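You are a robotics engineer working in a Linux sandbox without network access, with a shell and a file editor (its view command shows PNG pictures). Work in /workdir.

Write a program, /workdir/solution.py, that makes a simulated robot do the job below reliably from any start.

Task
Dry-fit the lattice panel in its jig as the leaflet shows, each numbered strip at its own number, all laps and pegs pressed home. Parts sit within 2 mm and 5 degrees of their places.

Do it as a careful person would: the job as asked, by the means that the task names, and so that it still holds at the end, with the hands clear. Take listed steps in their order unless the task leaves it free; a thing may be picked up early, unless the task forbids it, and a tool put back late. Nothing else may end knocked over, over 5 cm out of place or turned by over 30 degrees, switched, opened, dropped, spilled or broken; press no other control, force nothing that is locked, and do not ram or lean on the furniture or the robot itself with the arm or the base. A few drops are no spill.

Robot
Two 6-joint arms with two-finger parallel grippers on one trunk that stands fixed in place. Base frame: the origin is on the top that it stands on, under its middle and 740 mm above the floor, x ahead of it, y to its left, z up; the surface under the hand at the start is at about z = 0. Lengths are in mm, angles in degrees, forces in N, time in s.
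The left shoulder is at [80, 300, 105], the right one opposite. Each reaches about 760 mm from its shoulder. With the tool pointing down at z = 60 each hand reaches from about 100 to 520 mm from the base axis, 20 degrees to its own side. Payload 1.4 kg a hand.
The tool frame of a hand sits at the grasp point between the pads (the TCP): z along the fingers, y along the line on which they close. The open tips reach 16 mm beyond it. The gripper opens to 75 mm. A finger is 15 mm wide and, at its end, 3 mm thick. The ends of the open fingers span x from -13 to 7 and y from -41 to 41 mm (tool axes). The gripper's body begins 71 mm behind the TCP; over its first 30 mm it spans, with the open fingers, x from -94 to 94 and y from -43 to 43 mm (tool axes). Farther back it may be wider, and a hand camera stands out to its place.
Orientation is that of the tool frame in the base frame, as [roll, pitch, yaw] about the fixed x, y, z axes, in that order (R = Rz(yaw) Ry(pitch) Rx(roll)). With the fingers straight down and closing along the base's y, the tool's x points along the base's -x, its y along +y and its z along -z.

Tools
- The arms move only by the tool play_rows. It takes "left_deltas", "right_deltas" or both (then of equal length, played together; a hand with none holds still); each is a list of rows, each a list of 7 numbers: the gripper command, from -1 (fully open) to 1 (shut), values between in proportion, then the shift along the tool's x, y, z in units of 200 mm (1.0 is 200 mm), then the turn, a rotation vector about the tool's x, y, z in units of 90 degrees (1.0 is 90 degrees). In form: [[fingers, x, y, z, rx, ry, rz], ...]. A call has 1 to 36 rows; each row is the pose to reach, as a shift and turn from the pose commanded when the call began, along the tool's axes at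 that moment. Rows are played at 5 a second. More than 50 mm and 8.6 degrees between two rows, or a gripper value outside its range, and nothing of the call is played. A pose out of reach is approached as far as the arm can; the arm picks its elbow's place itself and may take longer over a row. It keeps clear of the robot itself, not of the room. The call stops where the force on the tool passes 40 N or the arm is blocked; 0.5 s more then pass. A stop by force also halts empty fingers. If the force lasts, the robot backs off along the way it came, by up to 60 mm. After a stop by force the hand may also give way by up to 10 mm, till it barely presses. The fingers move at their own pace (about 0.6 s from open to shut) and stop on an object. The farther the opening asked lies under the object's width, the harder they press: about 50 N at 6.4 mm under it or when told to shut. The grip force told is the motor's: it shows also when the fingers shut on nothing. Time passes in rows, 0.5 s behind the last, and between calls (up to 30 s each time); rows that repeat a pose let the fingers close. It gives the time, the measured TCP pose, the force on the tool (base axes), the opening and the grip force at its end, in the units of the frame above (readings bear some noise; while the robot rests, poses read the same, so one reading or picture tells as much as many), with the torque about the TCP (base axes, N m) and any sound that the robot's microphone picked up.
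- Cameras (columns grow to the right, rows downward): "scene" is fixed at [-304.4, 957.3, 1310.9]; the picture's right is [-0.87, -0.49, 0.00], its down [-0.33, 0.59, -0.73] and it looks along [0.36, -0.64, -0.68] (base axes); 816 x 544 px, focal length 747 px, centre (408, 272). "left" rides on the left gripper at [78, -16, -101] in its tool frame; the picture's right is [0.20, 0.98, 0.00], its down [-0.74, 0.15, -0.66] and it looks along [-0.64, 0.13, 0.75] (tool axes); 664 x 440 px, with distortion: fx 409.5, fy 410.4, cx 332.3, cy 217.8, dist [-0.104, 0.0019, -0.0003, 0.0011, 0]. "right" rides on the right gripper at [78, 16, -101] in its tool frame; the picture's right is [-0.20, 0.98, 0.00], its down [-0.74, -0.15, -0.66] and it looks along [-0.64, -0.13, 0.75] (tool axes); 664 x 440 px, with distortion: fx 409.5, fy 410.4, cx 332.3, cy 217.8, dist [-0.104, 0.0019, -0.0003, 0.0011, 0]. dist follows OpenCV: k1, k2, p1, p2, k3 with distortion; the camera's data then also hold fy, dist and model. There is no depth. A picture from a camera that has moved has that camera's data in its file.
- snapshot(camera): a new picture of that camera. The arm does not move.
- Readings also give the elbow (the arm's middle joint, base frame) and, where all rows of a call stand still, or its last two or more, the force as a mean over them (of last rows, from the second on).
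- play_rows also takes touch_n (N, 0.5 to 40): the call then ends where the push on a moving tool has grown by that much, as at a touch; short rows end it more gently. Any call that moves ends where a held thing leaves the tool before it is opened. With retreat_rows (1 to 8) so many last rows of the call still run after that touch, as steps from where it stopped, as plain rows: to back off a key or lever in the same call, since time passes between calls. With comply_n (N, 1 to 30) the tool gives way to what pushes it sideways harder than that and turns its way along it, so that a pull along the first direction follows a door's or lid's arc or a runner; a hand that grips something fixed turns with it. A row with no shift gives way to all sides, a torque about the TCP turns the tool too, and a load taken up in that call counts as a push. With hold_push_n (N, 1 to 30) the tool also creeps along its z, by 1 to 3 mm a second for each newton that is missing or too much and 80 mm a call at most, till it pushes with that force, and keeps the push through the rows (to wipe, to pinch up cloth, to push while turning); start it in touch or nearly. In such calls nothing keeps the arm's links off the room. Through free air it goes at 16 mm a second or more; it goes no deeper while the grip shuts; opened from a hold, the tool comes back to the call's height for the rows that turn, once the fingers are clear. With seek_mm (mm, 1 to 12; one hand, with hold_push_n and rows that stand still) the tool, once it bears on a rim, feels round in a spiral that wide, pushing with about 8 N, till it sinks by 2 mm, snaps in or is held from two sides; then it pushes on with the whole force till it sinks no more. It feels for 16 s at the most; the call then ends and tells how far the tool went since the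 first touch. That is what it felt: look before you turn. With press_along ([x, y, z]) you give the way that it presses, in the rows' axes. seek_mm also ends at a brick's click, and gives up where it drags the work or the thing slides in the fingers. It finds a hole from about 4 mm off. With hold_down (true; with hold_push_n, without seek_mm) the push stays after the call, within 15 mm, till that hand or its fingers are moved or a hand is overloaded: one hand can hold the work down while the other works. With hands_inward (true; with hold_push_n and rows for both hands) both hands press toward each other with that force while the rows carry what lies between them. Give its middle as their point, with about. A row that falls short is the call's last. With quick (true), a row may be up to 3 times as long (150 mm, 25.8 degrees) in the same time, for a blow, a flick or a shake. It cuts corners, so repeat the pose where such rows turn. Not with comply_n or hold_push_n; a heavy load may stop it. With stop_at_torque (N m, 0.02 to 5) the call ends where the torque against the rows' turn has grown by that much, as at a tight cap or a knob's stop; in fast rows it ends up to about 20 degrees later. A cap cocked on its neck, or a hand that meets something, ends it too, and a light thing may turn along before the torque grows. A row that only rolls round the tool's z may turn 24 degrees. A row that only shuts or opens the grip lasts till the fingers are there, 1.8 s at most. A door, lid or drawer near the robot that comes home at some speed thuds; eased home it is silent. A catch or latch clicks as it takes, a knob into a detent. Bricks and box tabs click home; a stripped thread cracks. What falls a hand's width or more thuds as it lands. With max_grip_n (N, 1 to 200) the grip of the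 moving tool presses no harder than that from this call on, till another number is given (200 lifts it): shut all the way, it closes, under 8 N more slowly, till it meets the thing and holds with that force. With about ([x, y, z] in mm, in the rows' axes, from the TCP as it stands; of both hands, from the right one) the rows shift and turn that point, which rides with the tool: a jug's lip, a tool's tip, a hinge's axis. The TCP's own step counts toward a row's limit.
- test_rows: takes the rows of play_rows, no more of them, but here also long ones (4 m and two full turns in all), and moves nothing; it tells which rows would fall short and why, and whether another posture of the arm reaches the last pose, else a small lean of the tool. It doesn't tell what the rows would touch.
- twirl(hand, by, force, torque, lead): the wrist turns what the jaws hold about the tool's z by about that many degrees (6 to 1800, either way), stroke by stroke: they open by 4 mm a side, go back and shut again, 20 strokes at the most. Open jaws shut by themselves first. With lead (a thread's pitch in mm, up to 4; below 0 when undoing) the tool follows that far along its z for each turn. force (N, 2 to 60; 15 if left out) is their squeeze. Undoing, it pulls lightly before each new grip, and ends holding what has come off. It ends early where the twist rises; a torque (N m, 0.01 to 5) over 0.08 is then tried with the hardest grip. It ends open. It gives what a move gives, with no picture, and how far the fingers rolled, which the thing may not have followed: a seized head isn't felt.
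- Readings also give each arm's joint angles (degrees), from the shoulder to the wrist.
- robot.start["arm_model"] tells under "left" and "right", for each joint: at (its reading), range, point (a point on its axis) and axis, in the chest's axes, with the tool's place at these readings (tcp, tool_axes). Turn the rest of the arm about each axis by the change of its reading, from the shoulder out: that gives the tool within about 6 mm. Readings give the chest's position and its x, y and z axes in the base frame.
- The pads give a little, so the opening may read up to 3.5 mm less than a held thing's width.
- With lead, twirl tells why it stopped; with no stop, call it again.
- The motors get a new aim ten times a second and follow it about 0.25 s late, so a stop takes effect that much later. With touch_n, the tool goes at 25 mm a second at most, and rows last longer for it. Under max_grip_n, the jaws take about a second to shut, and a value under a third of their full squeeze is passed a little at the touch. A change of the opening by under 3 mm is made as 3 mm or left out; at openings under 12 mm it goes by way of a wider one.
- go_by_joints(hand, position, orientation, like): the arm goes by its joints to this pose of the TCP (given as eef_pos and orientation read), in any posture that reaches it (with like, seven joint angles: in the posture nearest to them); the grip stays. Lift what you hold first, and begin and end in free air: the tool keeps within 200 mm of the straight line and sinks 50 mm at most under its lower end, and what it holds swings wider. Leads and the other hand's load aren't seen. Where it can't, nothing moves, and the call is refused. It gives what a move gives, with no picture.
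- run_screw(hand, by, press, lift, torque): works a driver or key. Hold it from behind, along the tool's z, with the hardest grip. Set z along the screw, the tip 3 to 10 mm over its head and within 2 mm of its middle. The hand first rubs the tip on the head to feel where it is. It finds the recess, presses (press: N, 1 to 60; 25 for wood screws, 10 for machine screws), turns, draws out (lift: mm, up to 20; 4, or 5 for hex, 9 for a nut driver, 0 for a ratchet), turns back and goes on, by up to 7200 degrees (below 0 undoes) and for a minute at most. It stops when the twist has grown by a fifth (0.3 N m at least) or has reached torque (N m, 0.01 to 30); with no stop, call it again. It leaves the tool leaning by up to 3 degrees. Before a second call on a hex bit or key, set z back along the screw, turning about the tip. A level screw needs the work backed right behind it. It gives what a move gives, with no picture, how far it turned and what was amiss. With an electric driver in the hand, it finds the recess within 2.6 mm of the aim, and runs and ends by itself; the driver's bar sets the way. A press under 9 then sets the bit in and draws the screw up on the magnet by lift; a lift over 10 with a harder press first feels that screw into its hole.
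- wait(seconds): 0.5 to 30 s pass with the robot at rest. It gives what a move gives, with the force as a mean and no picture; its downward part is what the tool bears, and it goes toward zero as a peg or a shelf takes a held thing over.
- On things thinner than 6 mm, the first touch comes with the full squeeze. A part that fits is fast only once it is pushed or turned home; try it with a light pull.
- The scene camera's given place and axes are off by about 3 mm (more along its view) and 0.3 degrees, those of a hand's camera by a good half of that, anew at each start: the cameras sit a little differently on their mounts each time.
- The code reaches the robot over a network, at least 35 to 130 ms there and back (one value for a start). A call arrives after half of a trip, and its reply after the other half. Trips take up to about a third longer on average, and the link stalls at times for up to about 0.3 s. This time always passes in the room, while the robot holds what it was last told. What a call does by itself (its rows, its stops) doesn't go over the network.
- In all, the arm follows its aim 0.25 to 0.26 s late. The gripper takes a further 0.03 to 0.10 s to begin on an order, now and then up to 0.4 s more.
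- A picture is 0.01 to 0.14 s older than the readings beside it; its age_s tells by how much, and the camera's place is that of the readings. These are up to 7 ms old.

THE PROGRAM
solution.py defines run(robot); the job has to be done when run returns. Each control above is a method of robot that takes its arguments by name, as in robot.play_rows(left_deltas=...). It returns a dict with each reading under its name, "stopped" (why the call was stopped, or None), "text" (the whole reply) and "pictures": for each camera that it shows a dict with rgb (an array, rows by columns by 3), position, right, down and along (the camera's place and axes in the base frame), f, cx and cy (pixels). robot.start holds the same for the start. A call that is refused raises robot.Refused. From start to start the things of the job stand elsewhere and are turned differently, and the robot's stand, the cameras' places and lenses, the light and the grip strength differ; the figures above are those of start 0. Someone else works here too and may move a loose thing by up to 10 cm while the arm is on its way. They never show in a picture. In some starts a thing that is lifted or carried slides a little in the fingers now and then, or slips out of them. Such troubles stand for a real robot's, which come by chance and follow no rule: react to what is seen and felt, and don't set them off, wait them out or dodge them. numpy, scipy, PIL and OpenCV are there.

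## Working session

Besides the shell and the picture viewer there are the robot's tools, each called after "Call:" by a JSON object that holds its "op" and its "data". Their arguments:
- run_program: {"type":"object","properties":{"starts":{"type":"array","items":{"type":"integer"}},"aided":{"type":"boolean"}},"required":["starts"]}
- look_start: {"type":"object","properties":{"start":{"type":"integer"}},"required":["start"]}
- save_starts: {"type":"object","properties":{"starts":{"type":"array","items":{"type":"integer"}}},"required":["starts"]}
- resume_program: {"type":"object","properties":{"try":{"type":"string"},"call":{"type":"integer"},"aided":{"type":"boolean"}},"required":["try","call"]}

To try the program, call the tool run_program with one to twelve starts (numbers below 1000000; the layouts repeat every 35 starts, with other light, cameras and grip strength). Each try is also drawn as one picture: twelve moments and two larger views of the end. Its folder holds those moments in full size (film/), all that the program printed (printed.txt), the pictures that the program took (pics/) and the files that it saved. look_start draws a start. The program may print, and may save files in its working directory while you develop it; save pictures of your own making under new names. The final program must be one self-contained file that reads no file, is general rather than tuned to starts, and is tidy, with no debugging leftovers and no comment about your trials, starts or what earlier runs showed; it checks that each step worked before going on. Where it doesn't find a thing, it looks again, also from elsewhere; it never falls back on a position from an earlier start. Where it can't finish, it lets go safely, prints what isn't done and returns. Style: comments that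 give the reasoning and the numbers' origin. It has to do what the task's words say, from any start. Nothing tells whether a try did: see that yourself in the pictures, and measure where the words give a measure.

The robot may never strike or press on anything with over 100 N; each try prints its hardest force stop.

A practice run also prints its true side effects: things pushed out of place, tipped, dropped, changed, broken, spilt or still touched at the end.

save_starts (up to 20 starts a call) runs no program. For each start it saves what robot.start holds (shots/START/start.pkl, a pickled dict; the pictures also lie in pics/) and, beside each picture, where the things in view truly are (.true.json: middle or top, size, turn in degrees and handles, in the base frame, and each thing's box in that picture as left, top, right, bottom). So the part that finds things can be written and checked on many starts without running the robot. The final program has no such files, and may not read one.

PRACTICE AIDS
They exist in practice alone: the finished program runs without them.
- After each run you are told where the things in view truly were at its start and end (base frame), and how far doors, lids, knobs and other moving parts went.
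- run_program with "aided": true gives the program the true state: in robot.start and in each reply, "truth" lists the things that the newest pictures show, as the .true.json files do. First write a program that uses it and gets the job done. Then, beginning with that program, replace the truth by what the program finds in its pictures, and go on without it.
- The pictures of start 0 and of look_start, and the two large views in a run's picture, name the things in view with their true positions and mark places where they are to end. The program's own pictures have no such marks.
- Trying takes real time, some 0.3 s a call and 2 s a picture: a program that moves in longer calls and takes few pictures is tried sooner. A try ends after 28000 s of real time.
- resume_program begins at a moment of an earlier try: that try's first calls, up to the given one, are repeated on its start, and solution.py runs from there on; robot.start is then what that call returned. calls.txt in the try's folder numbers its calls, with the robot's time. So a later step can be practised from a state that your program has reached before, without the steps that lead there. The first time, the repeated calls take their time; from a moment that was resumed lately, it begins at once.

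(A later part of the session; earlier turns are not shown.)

```bash
cd /workdir && cat src/e_*.py src/f_*.py
```

```text
# ------------------------------------------------------------------------------------------------
# Finding the jig and the parts in a picture
# ------------------------------------------------------------------------------------------------

RED = .18          # halfway between the redness of the parts and that of everything else
STOCK = [(kind.shape, slot) for kind, slots in SLOTS.items() for slot in slots]


def find_jig(view):
    """The jig's pose in the base frame from a scene picture, or None."""
    cell, half = 5, 100  # a plan of the bench in cells of 5 mm, and the template's half size
    xs, ys = np.arange(-700, 1200, cell), np.arange(-1100, 1100, cell)
    plan = np.stack(np.broadcast_arrays(xs[:, None], ys, FLOOR), -1)
    xy = view.project(plan)[0]
    seen = view.inside(xy)
    # Most of what lies before the robot is bare bench.
    before = seen & (np.abs(plan[..., 0] - 250) < 300) & (np.abs(plan[..., 1]) < 450)
    view.grey = np.median(view.sample(view.hue, xy)[before], 0)
    yellow = (view.sample(view.yellowness(), xy).clip(0, .35) * seen).astype('f4')
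    cells = np.stack(np.meshgrid(*[np.arange(-half, half + 1)] * 2, indexing='ij'), -1)
    above = shift(z=1e5) @ turn(X, 180)
    material = cast(above, FIXTURE, cells.reshape(-1, 2) * (1, -1) * cell / 1e5)[1]
    template = np.select([material == PINE, material == PLY], [1, .45]).reshape(cells.shape[:2])
    template = (template - cv2.GaussianBlur(template, (0, 0), 6)).astype('f4')
    found = []
    for yaw in range(0, 360, 3):
        turned = cv2.warpAffine(template, cv2.getRotationMatrix2D((half, half), yaw, 1),
                                template.shape)
        _, score, _, (j, i) = cv2.minMaxLoc(cv2.matchTemplate(yellow, turned, cv2.TM_CCORR))
        found.append((score, xs[i + half], ys[j + half], yaw))
    _, x, y, yaw = max(found)
    jig = shift(x, y) @ turn(Z, yaw)
    view.camera = inv(jig) @ view.told
    fit = Fit(view, FIXTURE, STOCK + [LEAFLET], pose(), variances(5, 5, 2, .2, .2, 1.5))
    if fit.share < .25:
        return None
    view.camera = inv(fit.move) @ view.camera
    return jig @ fit.move


class Survey:
    """A picture compared with the model at every second pixel."""

    STEP = 2

    def __init__(self, view, things):
        self.view, self.things = view, things + view.hand
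        self.rays = view.grid(self.STEP)
        depth, material, _, which = cast(view.camera, self.things, self.rays.reshape(-1, 2))
        self.depth, self.material, self.which = (a.reshape(self.rays.shape[:2])
                                                 for a in (depth, material, which))
        self.points = apply(view.camera, np.dstack([self.rays * self.depth[..., None], self.depth]))
        x0, x1, y0, y1 = BENCH_AREA
        self.on_bench = ((self.points[..., :2] > (x0, y0))
                         & (self.points[..., :2] < (x1, y1))).all(-1)
        self.red = view.redness()[::self.STEP, ::self.STEP]

    def bench_hue(self):
        """The hue of the bare bench, if enough of it is in view."""
        bare = self.on_bench & (self.material == BENCH)
        if bare.mean() > .04:
            return np.median(self.view.hue[::self.STEP, ::self.STEP][bare], 0)
        return None

    def strays(self, level=RED):
        """Masks of the patches of wood that the model doesn't explain, largest first."""
        explained = np.isin(self.material, (WOOD, DOWEL, BLACK, PAPER)).astype('u1')
        explained = cv2.dilate(explained, np.ones((3, 3))) > 0
        bright = self.view.ycc[::self.STEP, ::self.STEP, 0] > 15
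        wood = (self.red > level) & bright & self.on_bench & ~explained
        # The white tallies and the dark notches would cut a strip into pieces.
        size = int(9 * self.view.f / np.median(self.depth) / self.STEP) * 2 + 1
        joined = cv2.morphologyEx(wood.astype('u1'), cv2.MORPH_CLOSE, np.ones((min(size, 9),) * 2))
        count, labels = cv2.connectedComponents(joined)
        area = (self.depth * self.STEP / self.view.f) ** 2  # of a pixel, in square mm
        areas = np.bincount(labels[wood], area[wood], count)
        return [wood & (labels == k) for k in np.argsort(-areas) if k and areas[k] > 120]

    def outline(self, patch, z):
        """A patch laid on the plane at z: its middle with x along it, its length and width."""
        points = self.view.on_plane(self.rays[patch], z)
        weights = self.depth[patch] ** 3
        along = np.linalg.eigh(np.cov(points[:, :2].T, aweights=weights))[1][:, 1]
        frame = turn(Z, np.degrees(np.arctan2(along[1], along[0])))
        low, high = np.percentile(apply(inv(frame), points), (.3, 99.7), axis=0)
        return frame @ pose((low + high) / 2), *(high - low)[:2]

    def silhouette(self, kind, T):
        """The pixels at which a part in that pose would show."""
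        depth, _, _, which = cast(self.view.camera, [(kind.shape, T)], self.rays.reshape(-1, 2))
        return ((which == 0) & (depth < self.depth.ravel() + 1)).reshape(self.depth.shape)

    def coloured(self, kind, silhouette):
        """How much of a silhouette has the part's colour."""
        level, rim = RED, self.rim(silhouette)
        if kind is PEG and rim.any():  # thin and pale, but about 0.1 redder than what is around it
            level = np.median(self.red[rim]) + .05
        return (self.red[silhouette] > level).mean() if silhouette.any() else 0.

    def rim(self, silhouette):
        """The pixels around a silhouette at which no wood is expected."""
        mask = silhouette.astype('u1')
        return ((cv2.dilate(mask, np.ones((11, 11))) > cv2.dilate(mask, np.ones((5, 5))))
                & ~np.isin(self.material, (WOOD, DOWEL, BLACK, PAPER)))


def tally_scores(view, T, others):
    """How well 1 to 7 white bars fit the top of a cross strip; None if it doesn't show well."""
    along = np.arange(-14, 14.1, .25)
    points = apply(T, np.stack(np.broadcast_arrays(along, [[-1.5], [0], [1.5]], CROSS.height), -1))
    xy, depth = view.project(points)
    hidden = cast(view.camera, others, xy.reshape(-1, 2))[0] < depth.ravel() - 1
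    pixels = norm(view.pixel(xy[1, -1]) - view.pixel(xy[1, 0])) / 28  # per mm along the strip
    steep = view.camera[2, 3] - points[1, 56, 2] > .5 * norm(view.camera[:3, 3] - points[1, 56])
    if hidden.any() or not view.inside(xy).all() or pixels * TALLY < 4 or not steep:
        return None
    profile = view.sample(view.rgb, xy)[..., 2].mean(0)  # white stands out most in blue
    scores = []
    for number in NUMBER_Y:
        bars = TALLY * (np.arange(number) - (number - 1) / 2)
        # The strip may be a millimetre off along itself; two would turn a bar into a gap.
        trials = [np.exp(-(along[:, None] - bars - slip) ** 2 / (2 * .8 ** 2)).sum(1)
                  for slip in np.arange(-1, 1.1, .25)]
        scores.append(max(np.corrcoef(profile, trial)[0, 1] for trial in trials))
    return np.array(scores)


# ------------------------------------------------------------------------------------------------
# Planning: room for the arm, ways through it, places to look from, and grasps
# ------------------------------------------------------------------------------------------------

class Space:
    """The obstacles for one arm."""

    def __init__(self, arm, blocks):
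        self.arm = arm
        frames, self.halves, self.radii = (np.array(a) for a in zip(*blocks))
        self.frames = inv(frames)

    def distance(self, points):
        """From each point (N x 3) to the nearest obstacle."""
        nearest = np.full(len(points), 200.)
        low, high = points.min(0), points.max(0)
        middles = apply(self.frames, [(low + high) / 2])[:, 0]
        close = (norm(np.maximum(np.abs(middles) - self.halves, 0), axis=1) - self.radii
                 < norm(high - low) / 2 + 120)
        for frame, half, radius in zip(self.frames[close], self.halves[close], self.radii[close]):
            beyond = np.abs(points @ frame[:3, :3].T + frame[:3, 3]) - half
            deepest = np.maximum(np.maximum(beyond[:, 0], beyond[:, 1]), beyond[:, 2])
            outside = np.maximum(beyond, 0)
            away = np.sqrt(np.einsum('ij,ij->i', outside, outside)) + np.minimum(deepest, 0)
            nearest = np.minimum(nearest, away - radius)
        return nearest

    def clearance(self, q, opening, load=None):
        """The least gap around arm, hand and load (kind, pose in the tool), for stacked q."""
        calibration = self.arm.calibration
        frames = [calibration.root @ T for T in links(calibration.true_joints(q))]
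        hand = hand_balls(self.arm.side, opening)
        if load:
            hand = np.vstack([hand, part_balls(*load)])
        groups = [(frames[5], hand)] + [(frames[k], np.array(b)) for k, b in LINK_BALLS.items()]
        least = np.full(len(q), 200.)
        for frame, balls in groups:
            middles = apply(frame, balls[:, :3])
            gaps = self.distance(middles.reshape(-1, 3)).reshape(len(q), -1) - balls[:, 3]
            least = np.minimum(least, gaps.min(1))
        # The hand against the arm's own foot and upper arm.
        for frame, zs, radius in ((frames[0], (-105, 0), 42), (frames[1], (0, UPPER_ARM), 48)):
            local = apply(inv(frame) @ frames[5], hand[:, :3])
            local[..., 2] -= local[..., 2].clip(*zs)
            least = np.minimum(least, (norm(local, axis=2) - hand[:, 3]).min(1) - radius)
        return least

    def route(self, goal, opening, load, margin):
        """Waypoints from where the arm is to goal; None if no way is found."""
        ends = np.array([self.arm.plan, goal])
        end_tools, end_gaps = links(ends)[-1], self.clearance(ends, opening, load)

        def free(a, b):
            q = np.linspace(a, b, int(np.abs(b - a) @ (1, 1, .8, .5, .5, .4) / 2) + 3)
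            # The full margin can't be had at ends that lie close to something; it is built up.
            away = norm(links(q)[-1][:, None, :3, 3] - end_tools[:, :3, 3], axis=2)
            needed = np.minimum((np.minimum(end_gaps, margin) - 1 + .12 * away).min(1), margin)
            return all((self.clearance(q[part], opening, load) >= needed[part]).all()
                       for part in (slice(2, None, 5), slice(None)) if len(q[part]))

        if free(*ends):
            return [goal]
        for attempt in range(150):
            heights = np.full(2, 30. * (attempt + 1)) if attempt < 4 else RANDOM.uniform(0, 200, 2)
            stops = [raised(q, height) for q, height in zip(ends, heights)]
            if attempt >= 4:
                scatter = RANDOM.normal(0, min(attempt / 3, 25), (3, 6)) * (1, .6, .6, 1, 1, 2)
                stops = np.array([stops[0], np.mean(stops, 0), stops[1]]) \
                    + scatter * [[.3], [1], [.3]]
            way = [ends[0], *np.clip(stops, LOWEST + 3, HIGHEST - 3), goal]
            if all(free(a, b) for a, b in zip(way, way[1:])):
                for k in range(len(way) - 2, 0, -1):
                    if free(way[k - 1], way[k + 1]):
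                        del way[k]
                return way[1:]
        return None


def raised(q, height):
    """The posture with the wrist so much higher, drawn in where the reach runs out."""
    tool = links(q)[-1]
    inward = -tool[:3, 3] * (1, 1, 0) / norm(tool[:2, 3])
    trials = joints(pose((0, 0, height) + np.arange(0, 200, 10)[:, None] * inward) @ tool)
    usable = trials[:, 2] > LOWEST[2] + 3
    return trials[usable.argmax()] if usable.any() else q


def part_balls(kind, T):
    if kind is PEG:
        return np.c_[apply(T, [(0, 0, z) for z in np.linspace(4, 31, 5)]), np.full(5, 4.5)]
    xs = np.linspace(-1, 1, int(kind.length / 14)) * (kind.length / 2 - 6)
    ys, zs, radius = ((-8, 8), (8,), 9.5) if kind.width > kind.height else ((0,), (5, 13), 6)
    middles = list(itertools.product(xs, ys, zs))
    return np.c_[apply(T, middles), np.full(len(middles), radius)]


def viewpoints(arm, view, points, weights, distances, opening):
    """Postures that show weighted points, and how well: nothing hidden, from above and near."""
    count = 5000
    targets = points[RANDOM.choice(len(points), count, p=weights / weights.sum())]
    targets[::2] = weights @ points / weights.sum()
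    root = arm.calibration.root
    swing = np.degrees(np.arctan2(*(targets[:, :2] - root[:2, 3]).T[::-1]))
    tools = (turn(Z, swing + RANDOM.uniform(-150, 150, count)) @ turn(X, RANDOM.normal(0, 15, count))
             @ DOWN @ turn(Y, RANDOM.uniform(-35, 35, count)))
    cameras = tools @ arm.calibration.mount
    rays = np.c_[RANDOM.uniform(-.5, .5, count), RANDOM.uniform(-.4, 0, count), np.ones(count)]
    rays *= RANDOM.uniform(*distances, count)[:, None] / norm(rays, axis=1, keepdims=True)
    cameras[:, :3, 3] = targets - (cameras[:, :3, :3] @ rays[..., None])[..., 0]
    q = arm.solve(cameras @ inv(arm.calibration.mount))
    keep = np.flatnonzero(leeway(q) > 5)[:500]
    q, cameras = q[keep], cameras[keep]

    local = apply(inv(cameras), points)
    xy = local[..., :2] / np.maximum(local[..., 2:], 1)
    step = 8
    rays = view.grid(step)
    hand = [(gripper_shape(opening + 4), up(inv(arm.calibration.mount), 1000))]
    hidden = (cast(shift(z=1000), hand, rays.reshape(-1, 2))[3] == 0).reshape(rays.shape[:2])
    column, row = np.moveaxis((view.pixel(xy) / step).round().astype(int), -1, 0)
    seen = view.inside(xy, 20) & ~hidden[row.clip(0, len(hidden) - 1),
                                         column.clip(0, hidden.shape[1] - 1)]
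    distance = norm(local, axis=2)
    steepness = (cameras[:, None, 2, 3] - points[:, 2]) / distance
    quality = ((steepness - .4) / .4).clip(0, 1) * (1.2 * distances[1] / distance).clip(0, 1) ** 3
    return q, (seen * quality) @ weights


def grasps(kind):
    """Tool poses on an upright part, and what speaks against each.

    The fingers close across the part. They may lean along it: leaning outward adds reach.
    """
    tools, costs = [], []
    flips = (0, 180) if len(kind.alike) == 1 else (0,)
    depths = (kind.depth, 5.5) if kind in (CROSS, LONG) else (kind.depth,)
    for hold, lean, flip, depth in itertools.product(kind.holds, range(-20, 41, 10), flips, depths):
        tool = turn(Z, flip) @ DOWN @ turn(Y, -lean)
        tips = apply(tool, [(-6, 0, TIP), (5.5, 0, TIP)])
        # The middle of the pads' contact with the part goes to the hold.
        middle = tips[:, 0].mean() + tool[0, 2] / tool[2, 2] * depth / 2
        tools.append(shift(hold - middle, 0, kind.height - depth - tips[:, 2].min()) @ tool)
        costs.append((lean / 20) ** 2 + (hold / 40) ** 2 + 1.5 * (kind.depth - depth))
    return np.array(tools), np.array(costs)


HOVER = 32  # lifts a part out of any rack or notch with 15 mm to spare


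def strain(arm, tools):
    """What speaks against working at these tool poses; inf if they are out of reach."""
    q = arm.solve(np.stack([tools, up(tools, HOVER + 4)]))
    room = leeway(q).min(0)
    return np.where(room > 3, 12 / np.maximum(room, 3), np.inf), q[0]
```

```bash
cd /workdir && cat src/g_*.py
```

```text
# ------------------------------------------------------------------------------------------------
# What is known about the bench, and how the arms look at it
# ------------------------------------------------------------------------------------------------

class Part:
    def __init__(self, kind):
        self.kind = kind
        self.pose = None            # on the bench, in a rack or in the jig; None if held or lost
        self.fitted = False
        self.tallies = np.zeros(7)  # summed evidence for the numbers 1 to 7

    @property
    def thing(self):
        return self.kind.shape, self.pose

    @property
    def number(self):
        """The number on a cross strip, once it has been read beyond doubt."""
        second, best = np.sort(self.tallies)[-2:]
        return int(self.tallies.argmax()) + 1 if best > .8 and best - second > .05 else None


def middle(kind, T):
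    return T @ shift(z=kind.height / 2)


class Workshop:
    CELL = 12

    def __init__(self, robot):
        self.robot = robot
        self.arms = [Arm(robot, side) for side in SIDES]
        self.parts = [Part(kind) for kind in KINDS for _ in range(kind.count)]
        self.base = None   # the base frame's pose in the world
        self.views = {}    # each camera's last picture
        self.setbacks = 0  # since the last part went in
        # How much each cell of the bench is worth a look, and how often it has had one in vain.
        x0, x1, y0, y1 = BENCH_AREA
        self.cells = np.array(list(itertools.product(range(x0 + 20, x1 - 20, self.CELL),
                                                     range(y0 + 20, y1 - 20, self.CELL), [12])))
        self.interest = np.ones(len(self.cells))
        self.puzzled = np.zeros(len(self.cells))

    # ---- the model ----

    def things(self, without=None):
        return FIXTURE + [LEAFLET] + [part.thing for part in self.parts
                                      if part.pose is not None and part is not without]

    def body(self):
        """The robot's mast, and the plates that the arms are screwed to."""
        blocks = [capsule((0, 0, 0), (0, 0, 15), 52), capsule((0, 0, 15), (0, 0, 90), 40),
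                  capsule((0, 0, 90), (-155, 0, 550), 30),
                  capsule((-155, 0, 550), (-110, 0, 690), 80)]
        blocks += [block((24, 96), (y - 100, y + 100), (0, 1)) for y in (-300, 300)]
        return [(self.base @ frame, half, radius) for frame, half, radius in blocks]

    def blocks(self, without=None):
        """Obstacles other than the arms."""
        return self.body() + [(T @ frame, half, radius)
                              for shape, T in self.things(without) + [ROOM]
                              for frame, half, radius in shape.blocks]

    def taken(self, T):
        return any(part.pose is not None and norm(part.pose[:3, 3] - T[:3, 3]) < 12
                   for part in self.parts)

    def space(self, arm, without=None, parked=False, low=0):
        """The obstacles for an arm, with the other one as it stands or as if it were parked."""
        other, = (each for each in self.arms if each is not arm)
        q = self.parking(other) if parked else other.q
        frames = [other.calibration.root @ T for T in links(other.calibration.true_joints(q))]
        balls = {0: [(0, 0, z, 46) for z in (-90, -45, 0, 30)], **LINK_BALLS,
                 5: hand_balls(other.side, other.opening)[-22:]}
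        # The robot refuses to bring one arm closer than about 45 mm to the other.
        limbs = [(frames[k] @ pose(ball[:3]), np.zeros(3), ball[3] + (45 if k == 0 else 25))
                 for k in balls for ball in balls[k]]
        limbs.append((frames[5] @ shift(-10, 0, -10), np.array([16, 45, 26]), 25))
        floor = block((-2000, 2000), (-2000, 2000), (-200, low))
        return Space(arm, self.blocks(without) + limbs + [floor])

    def missing(self, kind=None):
        held = [arm.load[0] for arm in self.arms if arm.load]
        return [part for part in self.parts
                if part.pose is None and part not in held and kind in (None, part.kind)]

    def wonder(self, points, radius, worth):
        """Makes the cells near some points worth a look."""
        points = points[::len(points) // 200 + 1]
        near = norm(self.cells[:, None, :2] - points[:, :2], axis=2).min(1) < radius
        self.interest[near] = np.maximum(self.interest[near], worth * .4 ** self.puzzled[near])
        return near

    def lose(self, part):
        """A part isn't where it was; someone may have moved it by up to 10 cm."""
        self.wonder(apply(part.pose, part.kind.shape.corners), 110, 30)
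        part.pose, part.fitted, part.tallies = None, False, np.zeros(7)

    # ---- moving about ----

    @staticmethod
    def parking(arm):
        return PARKED * (SIDES[arm.side], 1, 1, 1, 1, 1.)

    def travel(self, arm, goal, opening=None, alone=True):
        """Takes an arm to a posture, keeping clear of everything; the other arm parks first."""
        for other in self.arms:
            if alone and other is not arm and np.abs(other.plan - self.parking(other)).max() > 1:
                self.travel(other, self.parking(other), alone=False)
        if arm.adrift:
            arm.anchor()
        opening = arm.opening if opening is None or arm.load else opening
        load = arm.load and (arm.load[0].kind, arm.load[1])
        width = arm.gap if load else max(opening, arm.opening)
        # Until an arm is calibrated, its fingertips may be 25 mm from where they are read.
        margins = (16, 9) if len(arm.calibration.sightings) > 1 else (45, 30)
        space = self.space(arm, low=FENCE + 2)  # a part may have been put anywhere on the bench
        way = next(filter(None, (space.route(goal, width, load, m) for m in margins)), None)
        if way is None:
            raise Trouble(f'no free way for the {arm.side} arm')
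        arm.opening = opening
        arm.sweep(way)

    def look_at(self, points, weights=None, arms=None, distances=(230, 330), variety=0.):
        """Takes a picture from where a free hand sees the points best."""
        weights = np.ones(len(points)) if weights is None else weights
        options = []
        for arm in arms or [arm for arm in self.arms if not arm.load]:
            q, worth = viewpoints(arm, self.views[arm.side], points, weights, distances, 12)
            worth = worth / weights.sum() * (1 - np.abs(q - arm.plan).max(1, initial=0) / 1500)
            for seen, *_ in arm.calibration.sightings[-5:]:
                worth *= 1 - variety * np.exp(-(norm(q - seen, axis=1) / 70) ** 2)
            best = np.argsort(-worth)[:60]
            margin = 25 if len(arm.calibration.sightings) > 1 else 55
            if len(best):
                free = self.space(arm, parked=True).clearance(q[best], 12) > margin
                options += [(worth[k], arm, q[k]) for k in best[free][:3]]
        for _, arm, q in sorted(options, key=lambda option: -option[0]):
            try:
                self.travel(arm, q, 12)
            except Trouble:
                continue
            return self.look(arm)
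        raise Trouble('no place to look from')

    # ---- looking ----

    def look(self, arm):
        """A picture from a hand. Whatever shows of the jig in it also calibrates that arm."""
        view = View(self.robot.snapshot(camera=arm.side)['pictures'][arm.side])
        view.grey, self.views[arm.side] = self.views[arm.side].grey, view
        calibration = arm.calibration
        arm.q = joints(inv(arm.root) @ view.told @ inv(MOUNTS[arm.side]))
        hand = [(gripper_shape(arm.gap), pose())]
        if arm.load:
            hand.append((arm.load[0].kind.shape, arm.load[1]))

        def aim(camera):
            view.camera = camera
            view.hand = [(shape, camera @ inv(calibration.mount) @ T) for shape, T in hand]

        camera, doubt = calibration.expect(arm.q, arm.heading)
        aim(camera)
        known = [part for part in self.parts if part.pose is not None]
        landmarks = FIXTURE + [part.thing for part in known if part.fitted]
        others = [LEAFLET] + [part.thing for part in known if not part.fitted] + view.hand
        if len(calibration.sightings) < 2:
            others += STOCK
        else:
            doubt = 4 * doubt
        fit = Fit(view, landmarks, others, camera, doubt)
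        view.anchored = fit.share > .45 and fit.count > (50 if calibration.sightings else 200)
        if view.anchored:
            aim(camera @ inv(twist(fit.x)))
            calibration.learn(arm.q, arm.heading, view.camera, fit.information)
        return view

    def survey(self, view, without=None):
        survey = Survey(view, self.things(without))
        grey = survey.bench_hue()
        if grey is not None and len(view.hand):
            view.grey = grey
            survey.red = view.redness()[::survey.STEP, ::survey.STEP]
        return survey

    def match(self, survey, kind, T, spread):
        """Fits a part near a pose: the fitted pose and a score, or None if it isn't there."""
        fit = Fit(survey.view, [(kind.shape, T)], survey.things, middle(kind, T), variances(*spread))
        T = fit.move @ T
        silhouette = survey.silhouette(kind, T)
        share, count = (.2, 10) if kind is PEG else (.4, 20)  # a round peg has soft edges
        if fit.share < share or fit.count < count or survey.coloured(kind, silhouette) < .6:
            return None
        # Wood right beside it means that the true part is longer, or lies elsewhere.
        if survey.coloured(STILE, survey.rim(silhouette)) > .06:
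            return None
        return T, (fit.share - .3) * fit.count

    def shown(self, survey, kind, T):
        """How much of a part's length is in view, and how many of its ends."""
        points = apply(T, [(x, 0, kind.height) for x in np.linspace(-.5, .5, 21) * kind.length])
        xy, depth = survey.view.project(points)
        seen = survey.view.inside(xy, 6) & (cast(survey.view.camera, survey.things, xy)[0] > depth - 3)
        return seen.mean(), int(seen[0]) + int(seen[-1])

    def identify(self, survey, patch):
        """The missing part that a patch of wood is, with its pose; None if that isn't clear."""
        support = np.percentile(survey.points[patch][:, 2], 40)
        found = []
        for kind in KINDS:
            if kind is PEG or not self.missing(kind):
                continue
            frame, length, _ = survey.outline(patch, support + kind.height / 2)
            spare = (kind.length - length) / 2
            if spare < -12:
                continue
            flips = (0, 180) if len(kind.alike) == 1 else (0,)
            for offset, flip in itertools.product((0,) if spare < 5 else (-spare, spare), flips):
                T = frame @ shift(offset, 0, -kind.height / 2) @ turn(Z, flip)
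                if survey.coloured(kind, survey.silhouette(kind, T)) > .45:
                    result = self.match(survey, kind, T, (5, 3, 1, .3, .3, 2))
                    found += [(result[1], kind, result[0])] if result else []
        if found:
            _, kind, T = max(found, key=lambda each: each[0])
            share, ends = self.shown(survey, kind, T)
            if ends == 2 and share > .6 or ends == 1 and share * kind.length > 200:
                return self.missing(kind)[0], T
        return None

    def take_stock(self, view):
        """Updates all that is known about the loose parts from a hand's picture."""
        for part in self.parts:
            if part.pose is not None and not part.fitted:
                survey = self.survey(view, part)
                silhouette = survey.silhouette(part.kind, part.pose)
                if self.well_seen(survey, part.kind, part.pose) \
                        and survey.coloured(part.kind, silhouette) < .3:
                    self.lose(part)
        survey = self.survey(view)
        for kind, slots in SLOTS.items():
            for slot in slots:
                if self.taken(slot) or not self.missing(kind) or not self.well_seen(survey, kind, slot):
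                    continue
                if self.match(survey, kind, slot, (1.2 if kind is not PEG else .3, .4, .4, .3, .3, .3)):
                    self.missing(kind)[0].pose = slot
                    survey = self.survey(view)
        for _ in range(6):
            found = next(filter(None, (self.identify(survey, patch)
                                       for patch in survey.strays()[:5])), None)
            if found is None:
                break
            found[0].pose = found[1]
            survey = self.survey(view)
        for part in self.parts:
            if part.kind is CROSS and part.pose is not None and not part.fitted:
                self.read_number(view, part)

        xy, depth = view.project(self.cells)
        seen = view.inside(xy, 15) & (depth < 500) & (view.camera[2, 3] > .45 * depth)
        seen[seen] = cast(view.camera, view.hand + [LEAFLET], xy[seen])[0] > depth[seen] - 5
        self.interest[seen] *= .02
        for patch in survey.strays():
            self.puzzled[self.wonder(view.on_plane(survey.rays[patch], 12), 45, 100)] += 1

    def well_seen(self, survey, kind, T):
        centre = middle(kind, T)[:3, 3]
        eye = survey.view.camera[:3, 3] - centre
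        return self.shown(survey, kind, T)[0] > .6 and norm(eye) < 420 and eye[2] > .45 * norm(eye)

    def read_number(self, view, part):
        scores = tally_scores(view, part.pose, self.things(part) + view.hand)
        if scores is not None and scores.max() > part.tallies.max():
            part.tallies = scores

    def read_numbers(self):
        """Looks closer at the cross strips whose numbers are in doubt."""
        strips = [part for part in self.parts if part.kind is CROSS and part.pose is not None]
        for _ in range(10):
            numbers = [part.number for part in strips]
            doubtful = [part for part in strips if not part.fitted
                        and (part.number is None or numbers.count(part.number) > 1)]
            if not doubtful:
                return
            for part in doubtful:
                part.tallies = np.zeros(7)
            bars = [(x, 0, CROSS.height) for x in (-16, 0, 16)]
            points = np.vstack([apply(part.pose, bars) for part in doubtful])
            self.take_stock(self.look_at(points, distances=(150, 230), variety=.5))
            strips = [part for part in strips if part.pose is not None]

    def scan_scene(self):
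        """Notes where the scene camera, too coarse to tell parts apart, shows unexplained wood."""
        view = View(self.robot.snapshot(camera='scene')['pictures']['scene'])
        view.camera, view.grey = self.views['scene'].camera, self.views['scene'].grey
        survey = Survey(view, self.things())
        for patch in survey.strays():
            self.wonder(view.on_plane(survey.rays[patch], 9), 25, 100)

    def search(self, wanted):
        """Looks about until the wanted parts are found; says whether they are."""
        for attempt in range(30):
            if all(part.pose is not None for part in wanted):
                return True
            if attempt % 10 == 5:
                self.scan_scene()
            self.interest = np.maximum(self.interest, .01)
            chosen = RANDOM.choice(len(self.cells), 400, p=self.interest / self.interest.sum())
            try:
                self.take_stock(self.look_at(self.cells[chosen]))
            except Trouble:
                self.interest[chosen] *= .3
        return all(part.pose is not None for part in wanted)

    def begin(self):
        """Finds the jig, and calibrates both arms on it."""
        self.views = {name: View(picture) for name, picture in self.robot.start['pictures'].items()}
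        jig = find_jig(self.views['scene'])
        for arm in self.arms:  # up and back, which is safe wherever things stand
            arm.anchor()
            arm.sweep([raised(arm.plan, 80).clip(LOWEST + 3, HIGHEST - 3), self.parking(arm)])
        for _ in range(3):
            view = View(self.robot.snapshot(camera='scene')['pictures']['scene'])
            found = find_jig(view)
            if found is not None:
                jig, self.views['scene'] = found, view
                break
        if jig is None:
            raise Trouble('the jig was not found')
        self.base = inv(jig)
        for arm in self.arms:
            arm.calibration = Calibration(self.base @ arm.root, MOUNTS[arm.side])
        self.scan_scene()
        self.wonder(np.array(PEG_SLOTS)[:, :3, 3], 25, 200)  # too pale to show in that picture
        for arm in self.arms:
            # The jig's half and the racks on this arm's side, from five different directions.
            ys = (-190, 50) if arm.side == 'right' else (50, 420)
            points = np.array(list(itertools.product(np.linspace(-110, 170, 8),
                                                     np.linspace(*ys, 8), [FENCE])))
            for _ in range(12):
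                view = self.look_at(points, arms=[arm], distances=(200, 330), variety=.9)
                if len(arm.calibration.sightings) > 2:
                    self.take_stock(view)
                if len(arm.calibration.sightings) == 5:
                    break
            else:
                raise Trouble(f'the {arm.side} camera does not make out the jig')
```

```bash
cd /workdir && cat src/h_*.py src/j_*.py; cat dev/lib.py dev/dbg.py dev/xlib.py dev/x1.py dev/build.sh
```

```text
# ------------------------------------------------------------------------------------------------
# Taking parts up and putting them down
# ------------------------------------------------------------------------------------------------

GRASPS = {kind: grasps(kind) for kind in KINDS}
REGRASP = 5  # costs as much as a grasp that leans by 45 degrees or is 90 mm off the middle


class Handler(Workshop):
    def ways_to_hold(self, arm, part, T, held):
        """For each grasp (a tool pose on the part) with the part at T: cost, tool pose, opening."""
        kind = part.kind
        tools = T @ kind.alike[:, None] @ held
        costs, q = strain(arm, tools)
        openings, usable = np.zeros(costs.shape), np.isfinite(costs)
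        if usable.any():
            space = self.space(arm, part, parked=True)
            # The fingertips go down to 1.5 mm over rack or fence; the room beside them and around
            # the arm shows in the gap that is left a little higher up.
            higher = arm.solve(up(tools[usable], 6))
            widths = kind.width + np.array([9, 14, 20])
            tight = np.array([np.where(space.clearance(q[usable], width) > .5,
                                       21 / space.clearance(higher, width).clip(.1, 7) - 3 + cost,
                                       np.inf) for width, cost in zip(widths, (2, .6, 0))])
            costs[usable] += tight.min(0)
            openings[usable] = widths[tight.argmin(0)]
        best = costs.argmin(0), np.arange(len(held))
        return costs[best], tools[best], openings[best]

    def grasp_costs(self, part, T):
        """By arm and grasp."""
        held, costs = GRASPS[part.kind]
        return np.array([self.ways_to_hold(arm, part, T, held)[0] + costs / 2 for arm in self.arms])

    def stopovers(self, part):
        """Poses in which a part can be left standing, to be taken anew."""
        kind = part.kind
        count = 6000
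        places = apply(self.base, RANDOM.uniform((0, -500, 0), (500, 500, 0), (count, 3)))
        spots = shift(*places.T[:2]) @ turn(Z, 15 * RANDOM.integers(24, size=count))
        xs = np.linspace(-1, 1, 21) * (kind.length / 2 + 10)
        ys = np.array([-1, 1, -1, 0, 1]) * (kind.width / 2 + np.array([9, 9, 3, 0, 3]))
        points = apply(spots, list(itertools.product(xs, ys, [0])))
        x0, x1, y0, y1 = BENCH_AREA
        keep = ((points[..., :2] > (x0 + 20, y0)) & (points[..., :2] < (x1, y1))).all((1, 2))
        spots, points = spots[keep], points[keep]
        # Only the bench, the fixture and the fitted frame are firm enough to stand on.
        firm = FIXTURE + [each.thing for each in self.parts
                          if each.fitted and each.kind in (STILE, RAIL) and kind is not PEG]
        heights = heights_of(firm, points).reshape(-1, len(xs), len(ys))
        tops = heights.max((1, 2))
        borne = (heights[:, :, 2:] > tops[:, None, None] - .3).all(2)
        keep = np.all([borne[:, (side * xs > .15 * kind.length) & (side * xs < .3 * kind.length)]
                       .any(1) for side in (-1, 1)], 0)
        spots, points = up(spots, tops)[keep], points[keep] + tops[keep, None, None] * (0, 0, 1)
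        feet = [capsule(*apply(arm.calibration.root, [(0, 0, -105), (0, 0, 0)]), 50)
                for arm in self.arms]
        blocks = [(T @ frame, half, radius) for shape, T in self.things(part)
                  if not any(shape is each for each, _ in firm)
                  for frame, half, radius in shape.blocks]
        room = Space(None, blocks + self.body() + feet).distance(points.reshape(-1, 3))
        return spots[room.reshape(len(spots), -1).min(1) > 8][:250]

    def plan(self, part, goal):
        """The best next move for a part: cost, arm, grasp, and the goal or a stopover."""
        def best(costs):
            arm, grasp = np.unravel_index(costs.argmin(), costs.shape)
            return costs.min(), self.arms[arm], grasp

        start, end = self.grasp_costs(part, part.pose), self.grasp_costs(part, goal)
        start += RANDOM.uniform(0, 2 * self.setbacks, start.shape)  # so as not to fail alike again
        options = [(*best(start + end), goal)]
        if options[0][0] > start.min() + end.min() + REGRASP:
            spots = self.stopovers(part)
            held, costs = GRASPS[part.kind]
            tools = spots.reshape(-1, 1, 1, 4, 4) @ part.kind.alike[:, None] @ held
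            rough = np.stack([strain(arm, tools)[0].min(1) + costs / 2 for arm in self.arms], 1)
            rough = (rough + start).min((1, 2)) + (rough + end).min((1, 2))
            for k in np.argsort(rough)[:40]:
                if rough[k] + REGRASP < min(option[0] for option in options):
                    there = self.grasp_costs(part, spots[k])
                    cost, arm, grasp = best(start + there)
                    options.append((cost + (there + end).min() + REGRASP, arm, grasp, spots[k]))
        return min(options, key=lambda option: option[0])

    def pick(self, part, arm, grasp):
        """Takes a part up, after a last look at it from above."""
        kind = part.kind
        _, (tool,), (opening,) = self.ways_to_hold(arm, part, part.pose, GRASPS[kind][0][[grasp]])
        held = inv(part.pose) @ tool
        self.travel(arm, arm.solve(up(tool, HOVER)), opening)
        view = self.look(arm)
        found = self.match(self.survey(view, part), kind, part.pose, (2, 2, 1, .2, .2, 1))
        if found is None:
            self.lose(part)
            self.take_stock(view)
            raise Trouble(f'the {kind.name} is not where it was')
        trace('refit', untwist(inv(part.pose) @ found[0]))
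        part.pose = found[0]
        tool = part.pose @ held
        arm.descend(tool, (24, 16, 7, 0))
        if arm.tool[2, 3] > tool[2, 3] + 3:
            raise Trouble(f'the fingers did not get down beside the {kind.name}')
        arm.grip(0)
        miss = untwist(inv(tool) @ arm.tool)
        trace('gripped', miss, arm.gap, arm.force)
        if not arm.holds(kind):
            arm.grip(opening)
            self.lose(part)
            raise Trouble(f'the fingers did not close on the {kind.name}')
        # The pads centre the part and square it to themselves.
        arm.load = part, inv(held @ twist(miss * (1, 0, 1, 0, 1, 0)))
        part.pose, part.fitted = None, False
        arm.move(up(tool, HOVER), step=5)
        self.look_in_hand(arm)

    def look_in_hand(self, arm):
        """Looks past the held part, and measures how it sits in the fingers."""
        part, seat = arm.load
        view = self.look(arm)
        tool = view.camera @ inv(arm.calibration.mount)
        still, slid = (Fit(view, view.hand[1:], view.hand[:1] + self.things(), tool, variances(*spread))
                       for spread in ((1.2, .6, .7, .3, .6, .3), (3, .6, 3, .3, 4, .3)))
        trace('in hand', still.x, still.share, still.count, '|', slid.x, slid.share, slid.count)
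        fit = slid if slid.share > still.share + .12 else still
        if fit.share > .5:
            arm.load = part, twist(fit.x) @ seat

    def bring(self, arm, T):
        """Carries the held part over T; returns the pose, of those alike, that it is to get."""
        part, seat = arm.load
        (cost,), (tool,), _ = self.ways_to_hold(arm, part, up(T, 2.5), inv(seat)[None])
        tool = up(tool, -2.5)
        if np.isinf(cost):
            raise Trouble(f'the {part.kind.name} can not be brought there as it is held')
        self.travel(arm, arm.solve(up(tool, HOVER)))
        self.look_in_hand(arm)
        return tool @ seat

    def set_down(self, arm, T):
        """Stands the held part on a level surface."""
        T = self.bring(arm, T)
        arm.move(up(arm.descend(T @ inv(arm.load[1]), (20, 11, 5)), -1), step=2)
        trace('down', arm.offset(T), arm.force)
        if arm.offset(T)[Z] > 3:
            raise Trouble(f'something is in the way of the {arm.load[0].kind.name}')
        self.release(arm, T @ twist(arm.offset(T) * (1, 1, 0, 0, 0, 1)))

    def release(self, arm, T):
        part, _ = arm.load
        arm.relax()
        arm.load, part.pose = None, T
        arm.grip(part.kind.width + 9)
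        arm.move(up(arm.planned, HOVER), step=6)


# ------------------------------------------------------------------------------------------------
# The job
# ------------------------------------------------------------------------------------------------

class Step:
    """A step of the leaflet.

    places: pose by number or name. ledges: the heights over its place at which a part may catch.
    aside: how far along its y it is offered, where a chamfer of the jig allows for that.
    firm: the push that brings it home.
    """

    def __init__(self, kind, places, ledges, aside=0., firm=12):
        self.kind, self.places, self.ledges = kind, places, ledges
        self.aside, self.firm = aside, firm


STEPS = [
    Step(STILE, {'far': shift(67, 0, FLOOR) @ turn(Z, 90),
                 'near': shift(-67, 0, FLOOR) @ turn(Z, -90)}, (6,), aside=1),
    Step(RAIL, {'right': shift(0, -157, FLOOR),
                'left': shift(0, 157, FLOOR) @ turn(Z, 180)}, (16, 8, 6), aside=-.7),
    Step(PEG, dict(zip(('far right', 'near right', 'far left', 'near left'), CORNERS)), (16,),
         firm=20),
    Step(CROSS, {number: shift(0, y, FLOOR) for number, y in NUMBER_Y.items()}, (16,)),
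    Step(LONG, {'far': shift(PITCH / 2, 0, FLOOR) @ turn(Z, 90),
                'near': shift(-PITCH / 2, 0, FLOOR) @ turn(Z, 90)}, (18, 16, 8.7)),
]


class Builder(Handler):
    def wiggle(self, arm, T, push, side):
        """Pushes the held part down at T while it is rubbed to and fro, in all directions in turn.

        The wrist gives 4 mm to a newton, so forces decide where the part goes rather than aims.
        The strokes die away, which leaves it in their middle.
        """
        part, seat = arm.load
        arm.plan = arm.solve(T @ inv(seat), arm.heading)
        t = np.arange(1, 19)
        heading = RANDOM.uniform(0, 2 * np.pi) + t * np.pi / t[-1]
        size = side * np.minimum(t / 3, (t[-1] - t) / 8).clip(0, 1)
        stroke = size * np.sin(t * np.pi / 2)
        twisting = size * np.sin(t * 2 * np.pi / 3) * .3 * part.kind.length / 1000
        arm.exert(T, np.c_[stroke * np.cos(heading), stroke * np.sin(heading),
                           np.full(len(t), -push), twisting])

    def press(self, arm, T, force):
        """Presses the held part down, and eases off: the arm bends under the push."""
        for push, rows in ((force, 4), (3, 2)):
            here = T @ shift(*arm.offset(T)[:3].clip((-1, -1, 0), (1, 1, 99)))
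            arm.plan = arm.solve(here @ inv(arm.load[1]), arm.heading)
            arm.exert(here, np.outer(np.minimum(np.arange(1, rows + 1) / (rows - 1), 1),
                                     (0, 0, -push, 0)))

    def sink(self, arm, step, T):
        """Works the held part down from just over its highest ledge until it is home."""
        tool = arm.descend(T @ inv(arm.load[1]), step.ledges[0] + np.array([10, 6, 3]))
        centre = np.zeros(2)
        note('', arm.offset(T))
        for ledge in (*step.ledges, 0):
            # On a ledge the height reads up to 2 mm low; 4.5 mm beyond it the push is about 4 N.
            passed = max(ledge - 3.3, 3)
            if arm.offset(T)[Z] > passed:
                arm.move(up(tool, max(ledge - 4.5, -1.5)), step=2.5)
                note('v', arm.offset(T))
            stuck = 0
            while (height := arm.offset(T)[Z]) > passed:
                if stuck == 9:
                    raise Trouble(f'the {step.kind.name} is stuck {height:.0f} mm over its place')
                self.wiggle(arm, T @ shift(*centre, height), 3, 1.5 + .5 * stuck)
                note('~', arm.offset(T))
                centre = (centre - .4 * arm.offset(T)[:2]).clip(-4, 4)
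                if step.kind is PEG or stuck in (4, 7):
                    self.press(arm, T, step.firm + stuck)
                    note('p', arm.offset(T))
                stuck += arm.offset(T)[Z] > height - 1.2
        for extra in (0, 4, 8):
            self.press(arm, T, step.firm + extra)
            note('P', arm.offset(T))
            if arm.offset(T)[Z] < 1.2:
                return
            self.wiggle(arm, up(T, arm.offset(T)[Z]), 5, 3)
        raise Trouble(f'the {step.kind.name} does not go home')

    def fit(self, arm, step, T):
        part, _ = arm.load
        T = self.bring(arm, T)
        self.sink(arm, step, T @ shift(y=step.aside))
        if step.kind is STILE:  # against its fence, which leaves the most room for the rails
            arm.exert(T, np.array([(0, -3, -1, 0)] * 3))
        self.release(arm, T)
        part.fitted = True

    def open_places(self, step):
        return {name: T for name, T in step.places.items()
                if not any(part.fitted and norm(part.pose[:3, 3] - T[:3, 3]) < 12
                           for part in self.parts)}

    def next_move(self, step):
        """The cheapest move toward an open place: part, place, arm, grasp and where to."""
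        loose = [part for part in self.parts if part.kind is step.kind and not part.fitted]
        self.search(loose)
        if step.kind is CROSS:
            self.read_numbers()
        moves = []
        for name, goal in self.open_places(step).items():
            moves += [(self.plan(part, goal), part, goal) for part in loose if part.pose is not None
                      and (step.kind is not CROSS or part.number == name)]
            moves = [move for move in moves if np.isfinite(move[0][0])]
            if moves and not self.setbacks:
                break
        if not moves:
            raise Trouble(f'no {step.kind.name} is found that can be brought to its place')
        (cost, arm, grasp, target), part, goal = min(moves, key=lambda move: move[0][0])
        trace('plan', cost, part.kind.name, arm.side, untwist(GRASPS[part.kind][0][grasp]), untwist(part.pose), '->', 'goal' if target is goal else 'stop', untwist(target))
        return part, goal, arm, grasp, target

    def advance(self, step):
        """Moves one part, to its place or to a stopover."""
        part, goal, arm, grasp, target = self.next_move(step)
        self.pick(part, arm, grasp)
        if target is not goal:
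            return self.set_down(arm, target)
        for tries_left in (2, 1, 0):
            try:
                self.fit(arm, step, goal)
                self.setbacks = 0
                return
            except Trouble as trouble:
                if part.kind is PEG and arm.holds(PEG) and arm.offset(goal)[Z] < 13:
                    self.release(arm, up(goal, arm.offset(goal)[Z]))  # it would lift the rail
                    part.fitted = True
                    raise
                if not tries_left or not arm.load or not arm.holds(part.kind):
                    raise
                print(f'Trying again, as {trouble}.')
                self.withdraw(arm)

    def withdraw(self, arm):
        """Lifts a hand straight up, if it is down among the parts."""
        if arm.adrift:
            arm.anchor()
        arm.relax()
        lowest = (arm.tool @ arm.load[1] if arm.load else arm.tool @ shift(z=TIP))[2, 3]
        if lowest < FRAME + 16:
            arm.move(up(arm.planned, min(FRAME + 16 - lowest, HOVER + 4)), step=5)

    def free_hands(self):
        """After a setback: notes what was dropped, and stands down what is still held."""
        for arm in self.arms:
            if arm.load and not arm.holds(arm.load[0].kind):
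                part, seat = arm.load
                arm.load, part.pose = None, arm.tool @ seat
                trace('DROPPED', part.kind.name, untwist(part.pose))
                self.lose(part)
            if arm.load or arm.tool[2, 3] < 100:
                self.withdraw(arm)
            if arm.load:
                part, seat = arm.load
                spots = self.stopovers(part)
                costs = [self.ways_to_hold(arm, part, T, inv(seat)[None])[0][0] for T in spots]
                self.set_down(arm, spots[np.argmin(costs + RANDOM.uniform(0, 1, len(costs)))])

    def build(self):
        self.begin()
        self.search(self.parts)
        for _ in range(120):
            step = next((step for step in STEPS if self.open_places(step)), None)
            if step is None or self.setbacks > 5:
                return
            try:
                checkpoint(self)
                self.free_hands()
                self.advance(step)
            except Trouble as trouble:
                print(f'Setback: {trouble}.')
                self.setbacks += 1

import glob, pickle, json, sys, time, os
for _f in sorted(glob.glob('/workdir/src/[a-z]_*.py')): exec(compile(open(_f).read(),_f,'exec'))
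np.set_printoptions(precision=2, suppress=True, linewidth=200)
JIG=pickle.load(open('/workdir/tmp/jig.pkl','rb'))
def draw(view,fits,scale=2,rot=True):
    im=cv2.resize(view.rgb[...,::-1].astype('u1'),None,fx=scale,fy=scale,interpolation=cv2.INTER_CUBIC)
    for f in fits:
        if not f.count: continue
        for p,w in zip(view.pixel(f.edges.xy),f.weights):
            cv2.circle(im,tuple(np.rint(((p+.5)*scale-.5)*16).astype(int)),18,(0,255,0) if w>.4 else (0,200,255) if w>.1 else (255,0,255),-1,cv2.LINE_AA,4)
    return cv2.rotate(im,cv2.ROTATE_180) if rot else im
def mont(ims,cols,out='/workdir/tmp/a.png'):
    h=max(i.shape[0] for i in ims); w=max(i.shape[1] for i in ims)
    ims=[cv2.copyMakeBorder(i,0,h-i.shape[0],0,w-i.shape[1],0) for i in ims]
    while len(ims)%cols: ims.append(np.zeros_like(ims[0]))
    cv2.imwrite(out,np.vstack([np.hstack(ims[i:i+cols]) for i in range(0,len(ims),cols)]))
def load_run(d):
    """looks with their views"""
    d=glob.glob('/workdir/runs/%s*'%d)[0]
    L=pickle.load(open(d+'/looks.pkl','rb'))
    fs=[f for f in sorted(glob.glob(d+'/pics/*.png'),key=lambda f:int(os.path.basename(f).split('_')[0])) if 'scene' not in f and not os.path.basename(f).startswith('000')]
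    fs=fs[len(fs)-len(L):] if len(fs)>len(L) else fs
    for l,f in zip(L,fs): l['file']=f
    return L
KIND={k.name:k for k in KINDS}
def view_of(l):
    p=json.load(open(l['file'][:-3]+'json')); p['rgb']=cv2.imread(l['file'])[...,::-1].copy()
    v=View(p); v.camera=l['camera']; v.grey=l['grey']
    hand=[(gripper_shape(l['gap']),pose())]
    if l['load']: hand.append((KIND[l['load'][0]].shape,l['load'][1]))
    v.hand=[(s,v.camera@inv(l['mount'])@T) for s,T in hand]
    return v


# ---- dev only ----
import pickle, time, traceback, io, glob, os
np.set_printoptions(precision=2, suppress=True, linewidth=200)
class Spy:
    def __init__(s, robot): s.r=robot; s.start=robot.start; s.Refused=robot.Refused; s.n=0; s.pics=0; s.truth=None; s.clock=0; s.rows=[]
    def __getattr__(s, name):
        def call(**kw):
            s.n+=1; rep=getattr(s.r,name)(**kw); s.last=rep; s.clock=rep.get('clock',s.clock)
            CALLS.append((s.n,name,kw,{k:v for k,v in rep.items() if k not in ('pictures','text','truth')}))
            if name=='snapshot': s.pics+=1; s.truth=rep.get('truth')
            odd=[l for l in rep['text'].split('\n') if l.strip() and not l.startswith(('left_','right_','chest','clock','left j','right j'))]
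            if name!='snapshot' and (rep.get('stopped') or any(w in rep['text'] for w in ('out of reach','sound','heard','click','thud')) or 'seek_mm' in kw): print('  !',s.n,odd)
            return rep
        return call
SPY=[None]; CALLS=[]; PLAYS=[]
_play=Arm.play
def play(self,aims):
    try: _play(self,aims)
    finally: PLAYS.append(dict(n=SPY[0].n,side=self.side,aims=np.array(aims),q=self.q,plan=self.plan,force=self.force,joints=np.array(SPY[0].last[self.side+'_joint angles']),pos=np.array(SPY[0].last[self.side+'_eef_pos']),load=bool(self.load)))
Arm.play=play
def trace(*a):
    flush()
    if TRACE: print('   ',SPY[0].n,*[round(float(x),2) if isinstance(x,(float,np.floating)) else x for x in a])
TRACE=True
LOOKS=[]
_Fit=Fit
class Fit(_Fit):
    last=None
    def __init__(s,*a): super().__init__(*a); Fit.last=s
_look=Workshop.look
def look(self,arm):
    v=_look(self,arm); f=Fit.last
    if VERBOSE or (f.count>50 and not v.anchored): print('    %d look'%self.robot.n,arm.side,f.x,round(f.share,2),f.count)
    LOOKS.append(dict(n=self.robot.n,side=arm.side,camera=v.camera,q=arm.q,aim=arm.aim,heading=arm.heading,gap=arm.gap,anchored=v.anchored,info=f.information,mount=arm.calibration.mount,load=arm.load and (arm.load[0].kind.name,arm.load[1]),grey=v.grey,
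        parts=[(p.kind.name,p.pose,p.fitted) for p in self.parts],truth=self.robot.truth,base=self.base))
    return v
Workshop.look=look
VERBOSE=False
def listing(w):
    for p in w.parts: print('  ',p.kind.name,None if p.pose is None else untwist(p.pose),p.number or '','fitted' if p.fitted else '')
def dump(): pickle.dump(LOOKS,open('looks.pkl','wb')); pickle.dump((CALLS,PLAYS),open('calls.pkl','wb'))
# checkpoints
def _cls(): return {c.__name__:c for c in globals().values() if isinstance(c,type) and c.__module__==Part.__module__}
def save(w):
    names=_cls()
    class P(pickle.Pickler):
        def persistent_id(s,o):
            if isinstance(o,Kind): return ('kind',o.name)
            if isinstance(o,Spy): return ('robot',)
            if isinstance(o,type) and o.__name__ in names: return ('class',o.__name__)
    keep={}
    for k,v in w.views.items():
        keep[k]=dict(v.__dict__)
        for a in ('rgb','ycc','hue'): v.__dict__.pop(a,None)
        v.hand=[]
    b=w.__dict__.pop('begin',None)
    with open('ck_%d.pkl'%w.robot.n,'wb') as f: P(f).dump(w)
    for k,v in w.views.items(): v.__dict__.update(keep[k])
def load(robot,run,n):
    names=_cls(); spy=Spy(robot); spy.n=n; SPY[0]=spy
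    class U(pickle.Unpickler):
        def persistent_load(s,p): return {k.name:k for k in KINDS}[p[1]] if p[0]=='kind' else spy if p[0]=='robot' else names[p[1]]
    return U(open(glob.glob('/workdir/runs/%s*/ck_%d.pkl'%(run,n))[0],'rb')).load()
def fresh(robot,cls):
    SPY[0]=Spy(robot); return cls(SPY[0])
NOTES=[]
def note(tag,o):
    if tag=='' and NOTES: flush()
    NOTES.append(tag+'%.1f,%.1f,%.1f'%tuple(o[:3]))
def flush():
    if NOTES: print('    sink',len(NOTES),' '.join(NOTES)); NOTES.clear()
def checkpoint(w):
    flush(); save(w); print('ck',w.robot.n,'t',round(w.robot.clock))
def guarded(w,f):
    try: f()
    except Exception: traceback.print_exc()
    flush(); dump()
    print('END calls',w.robot.n,'pics',w.robot.pics,'cpu',round(time.process_time()),'open',[(s.kind.name,n) for s in STEPS for n in w.open_places(s)])
def resumed(robot,run,n):
    w=load(robot,run,n); w.__class__=Builder; w.__dict__.setdefault('setbacks',0)
    w.begin=lambda: None
    return w
def run(robot):
    w=fresh(robot,Builder)
    import sys
    real=sys.stdout; buf=io.StringIO(); sys.stdout=buf
    try: guarded(w,w.build)
    finally: sys.stdout=real
    open('log.txt','w').write(buf.getvalue())
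    L=buf.getvalue().split('\n')
    print('\n'.join(l[:130] for l in L if l.startswith(('Setback','Trying','END','Trace','  File','Not done')) or 'Error' in l or 'DROPPED' in l)[-1200:])
#!/bin/bash
# usage: dev/build.sh [dev files to append]  -> solution.py
cd /workdir; cat src/[a-z]_*.py "$@" > solution.py; python3 -m py_compile solution.py && rm -rf __pycache__
```

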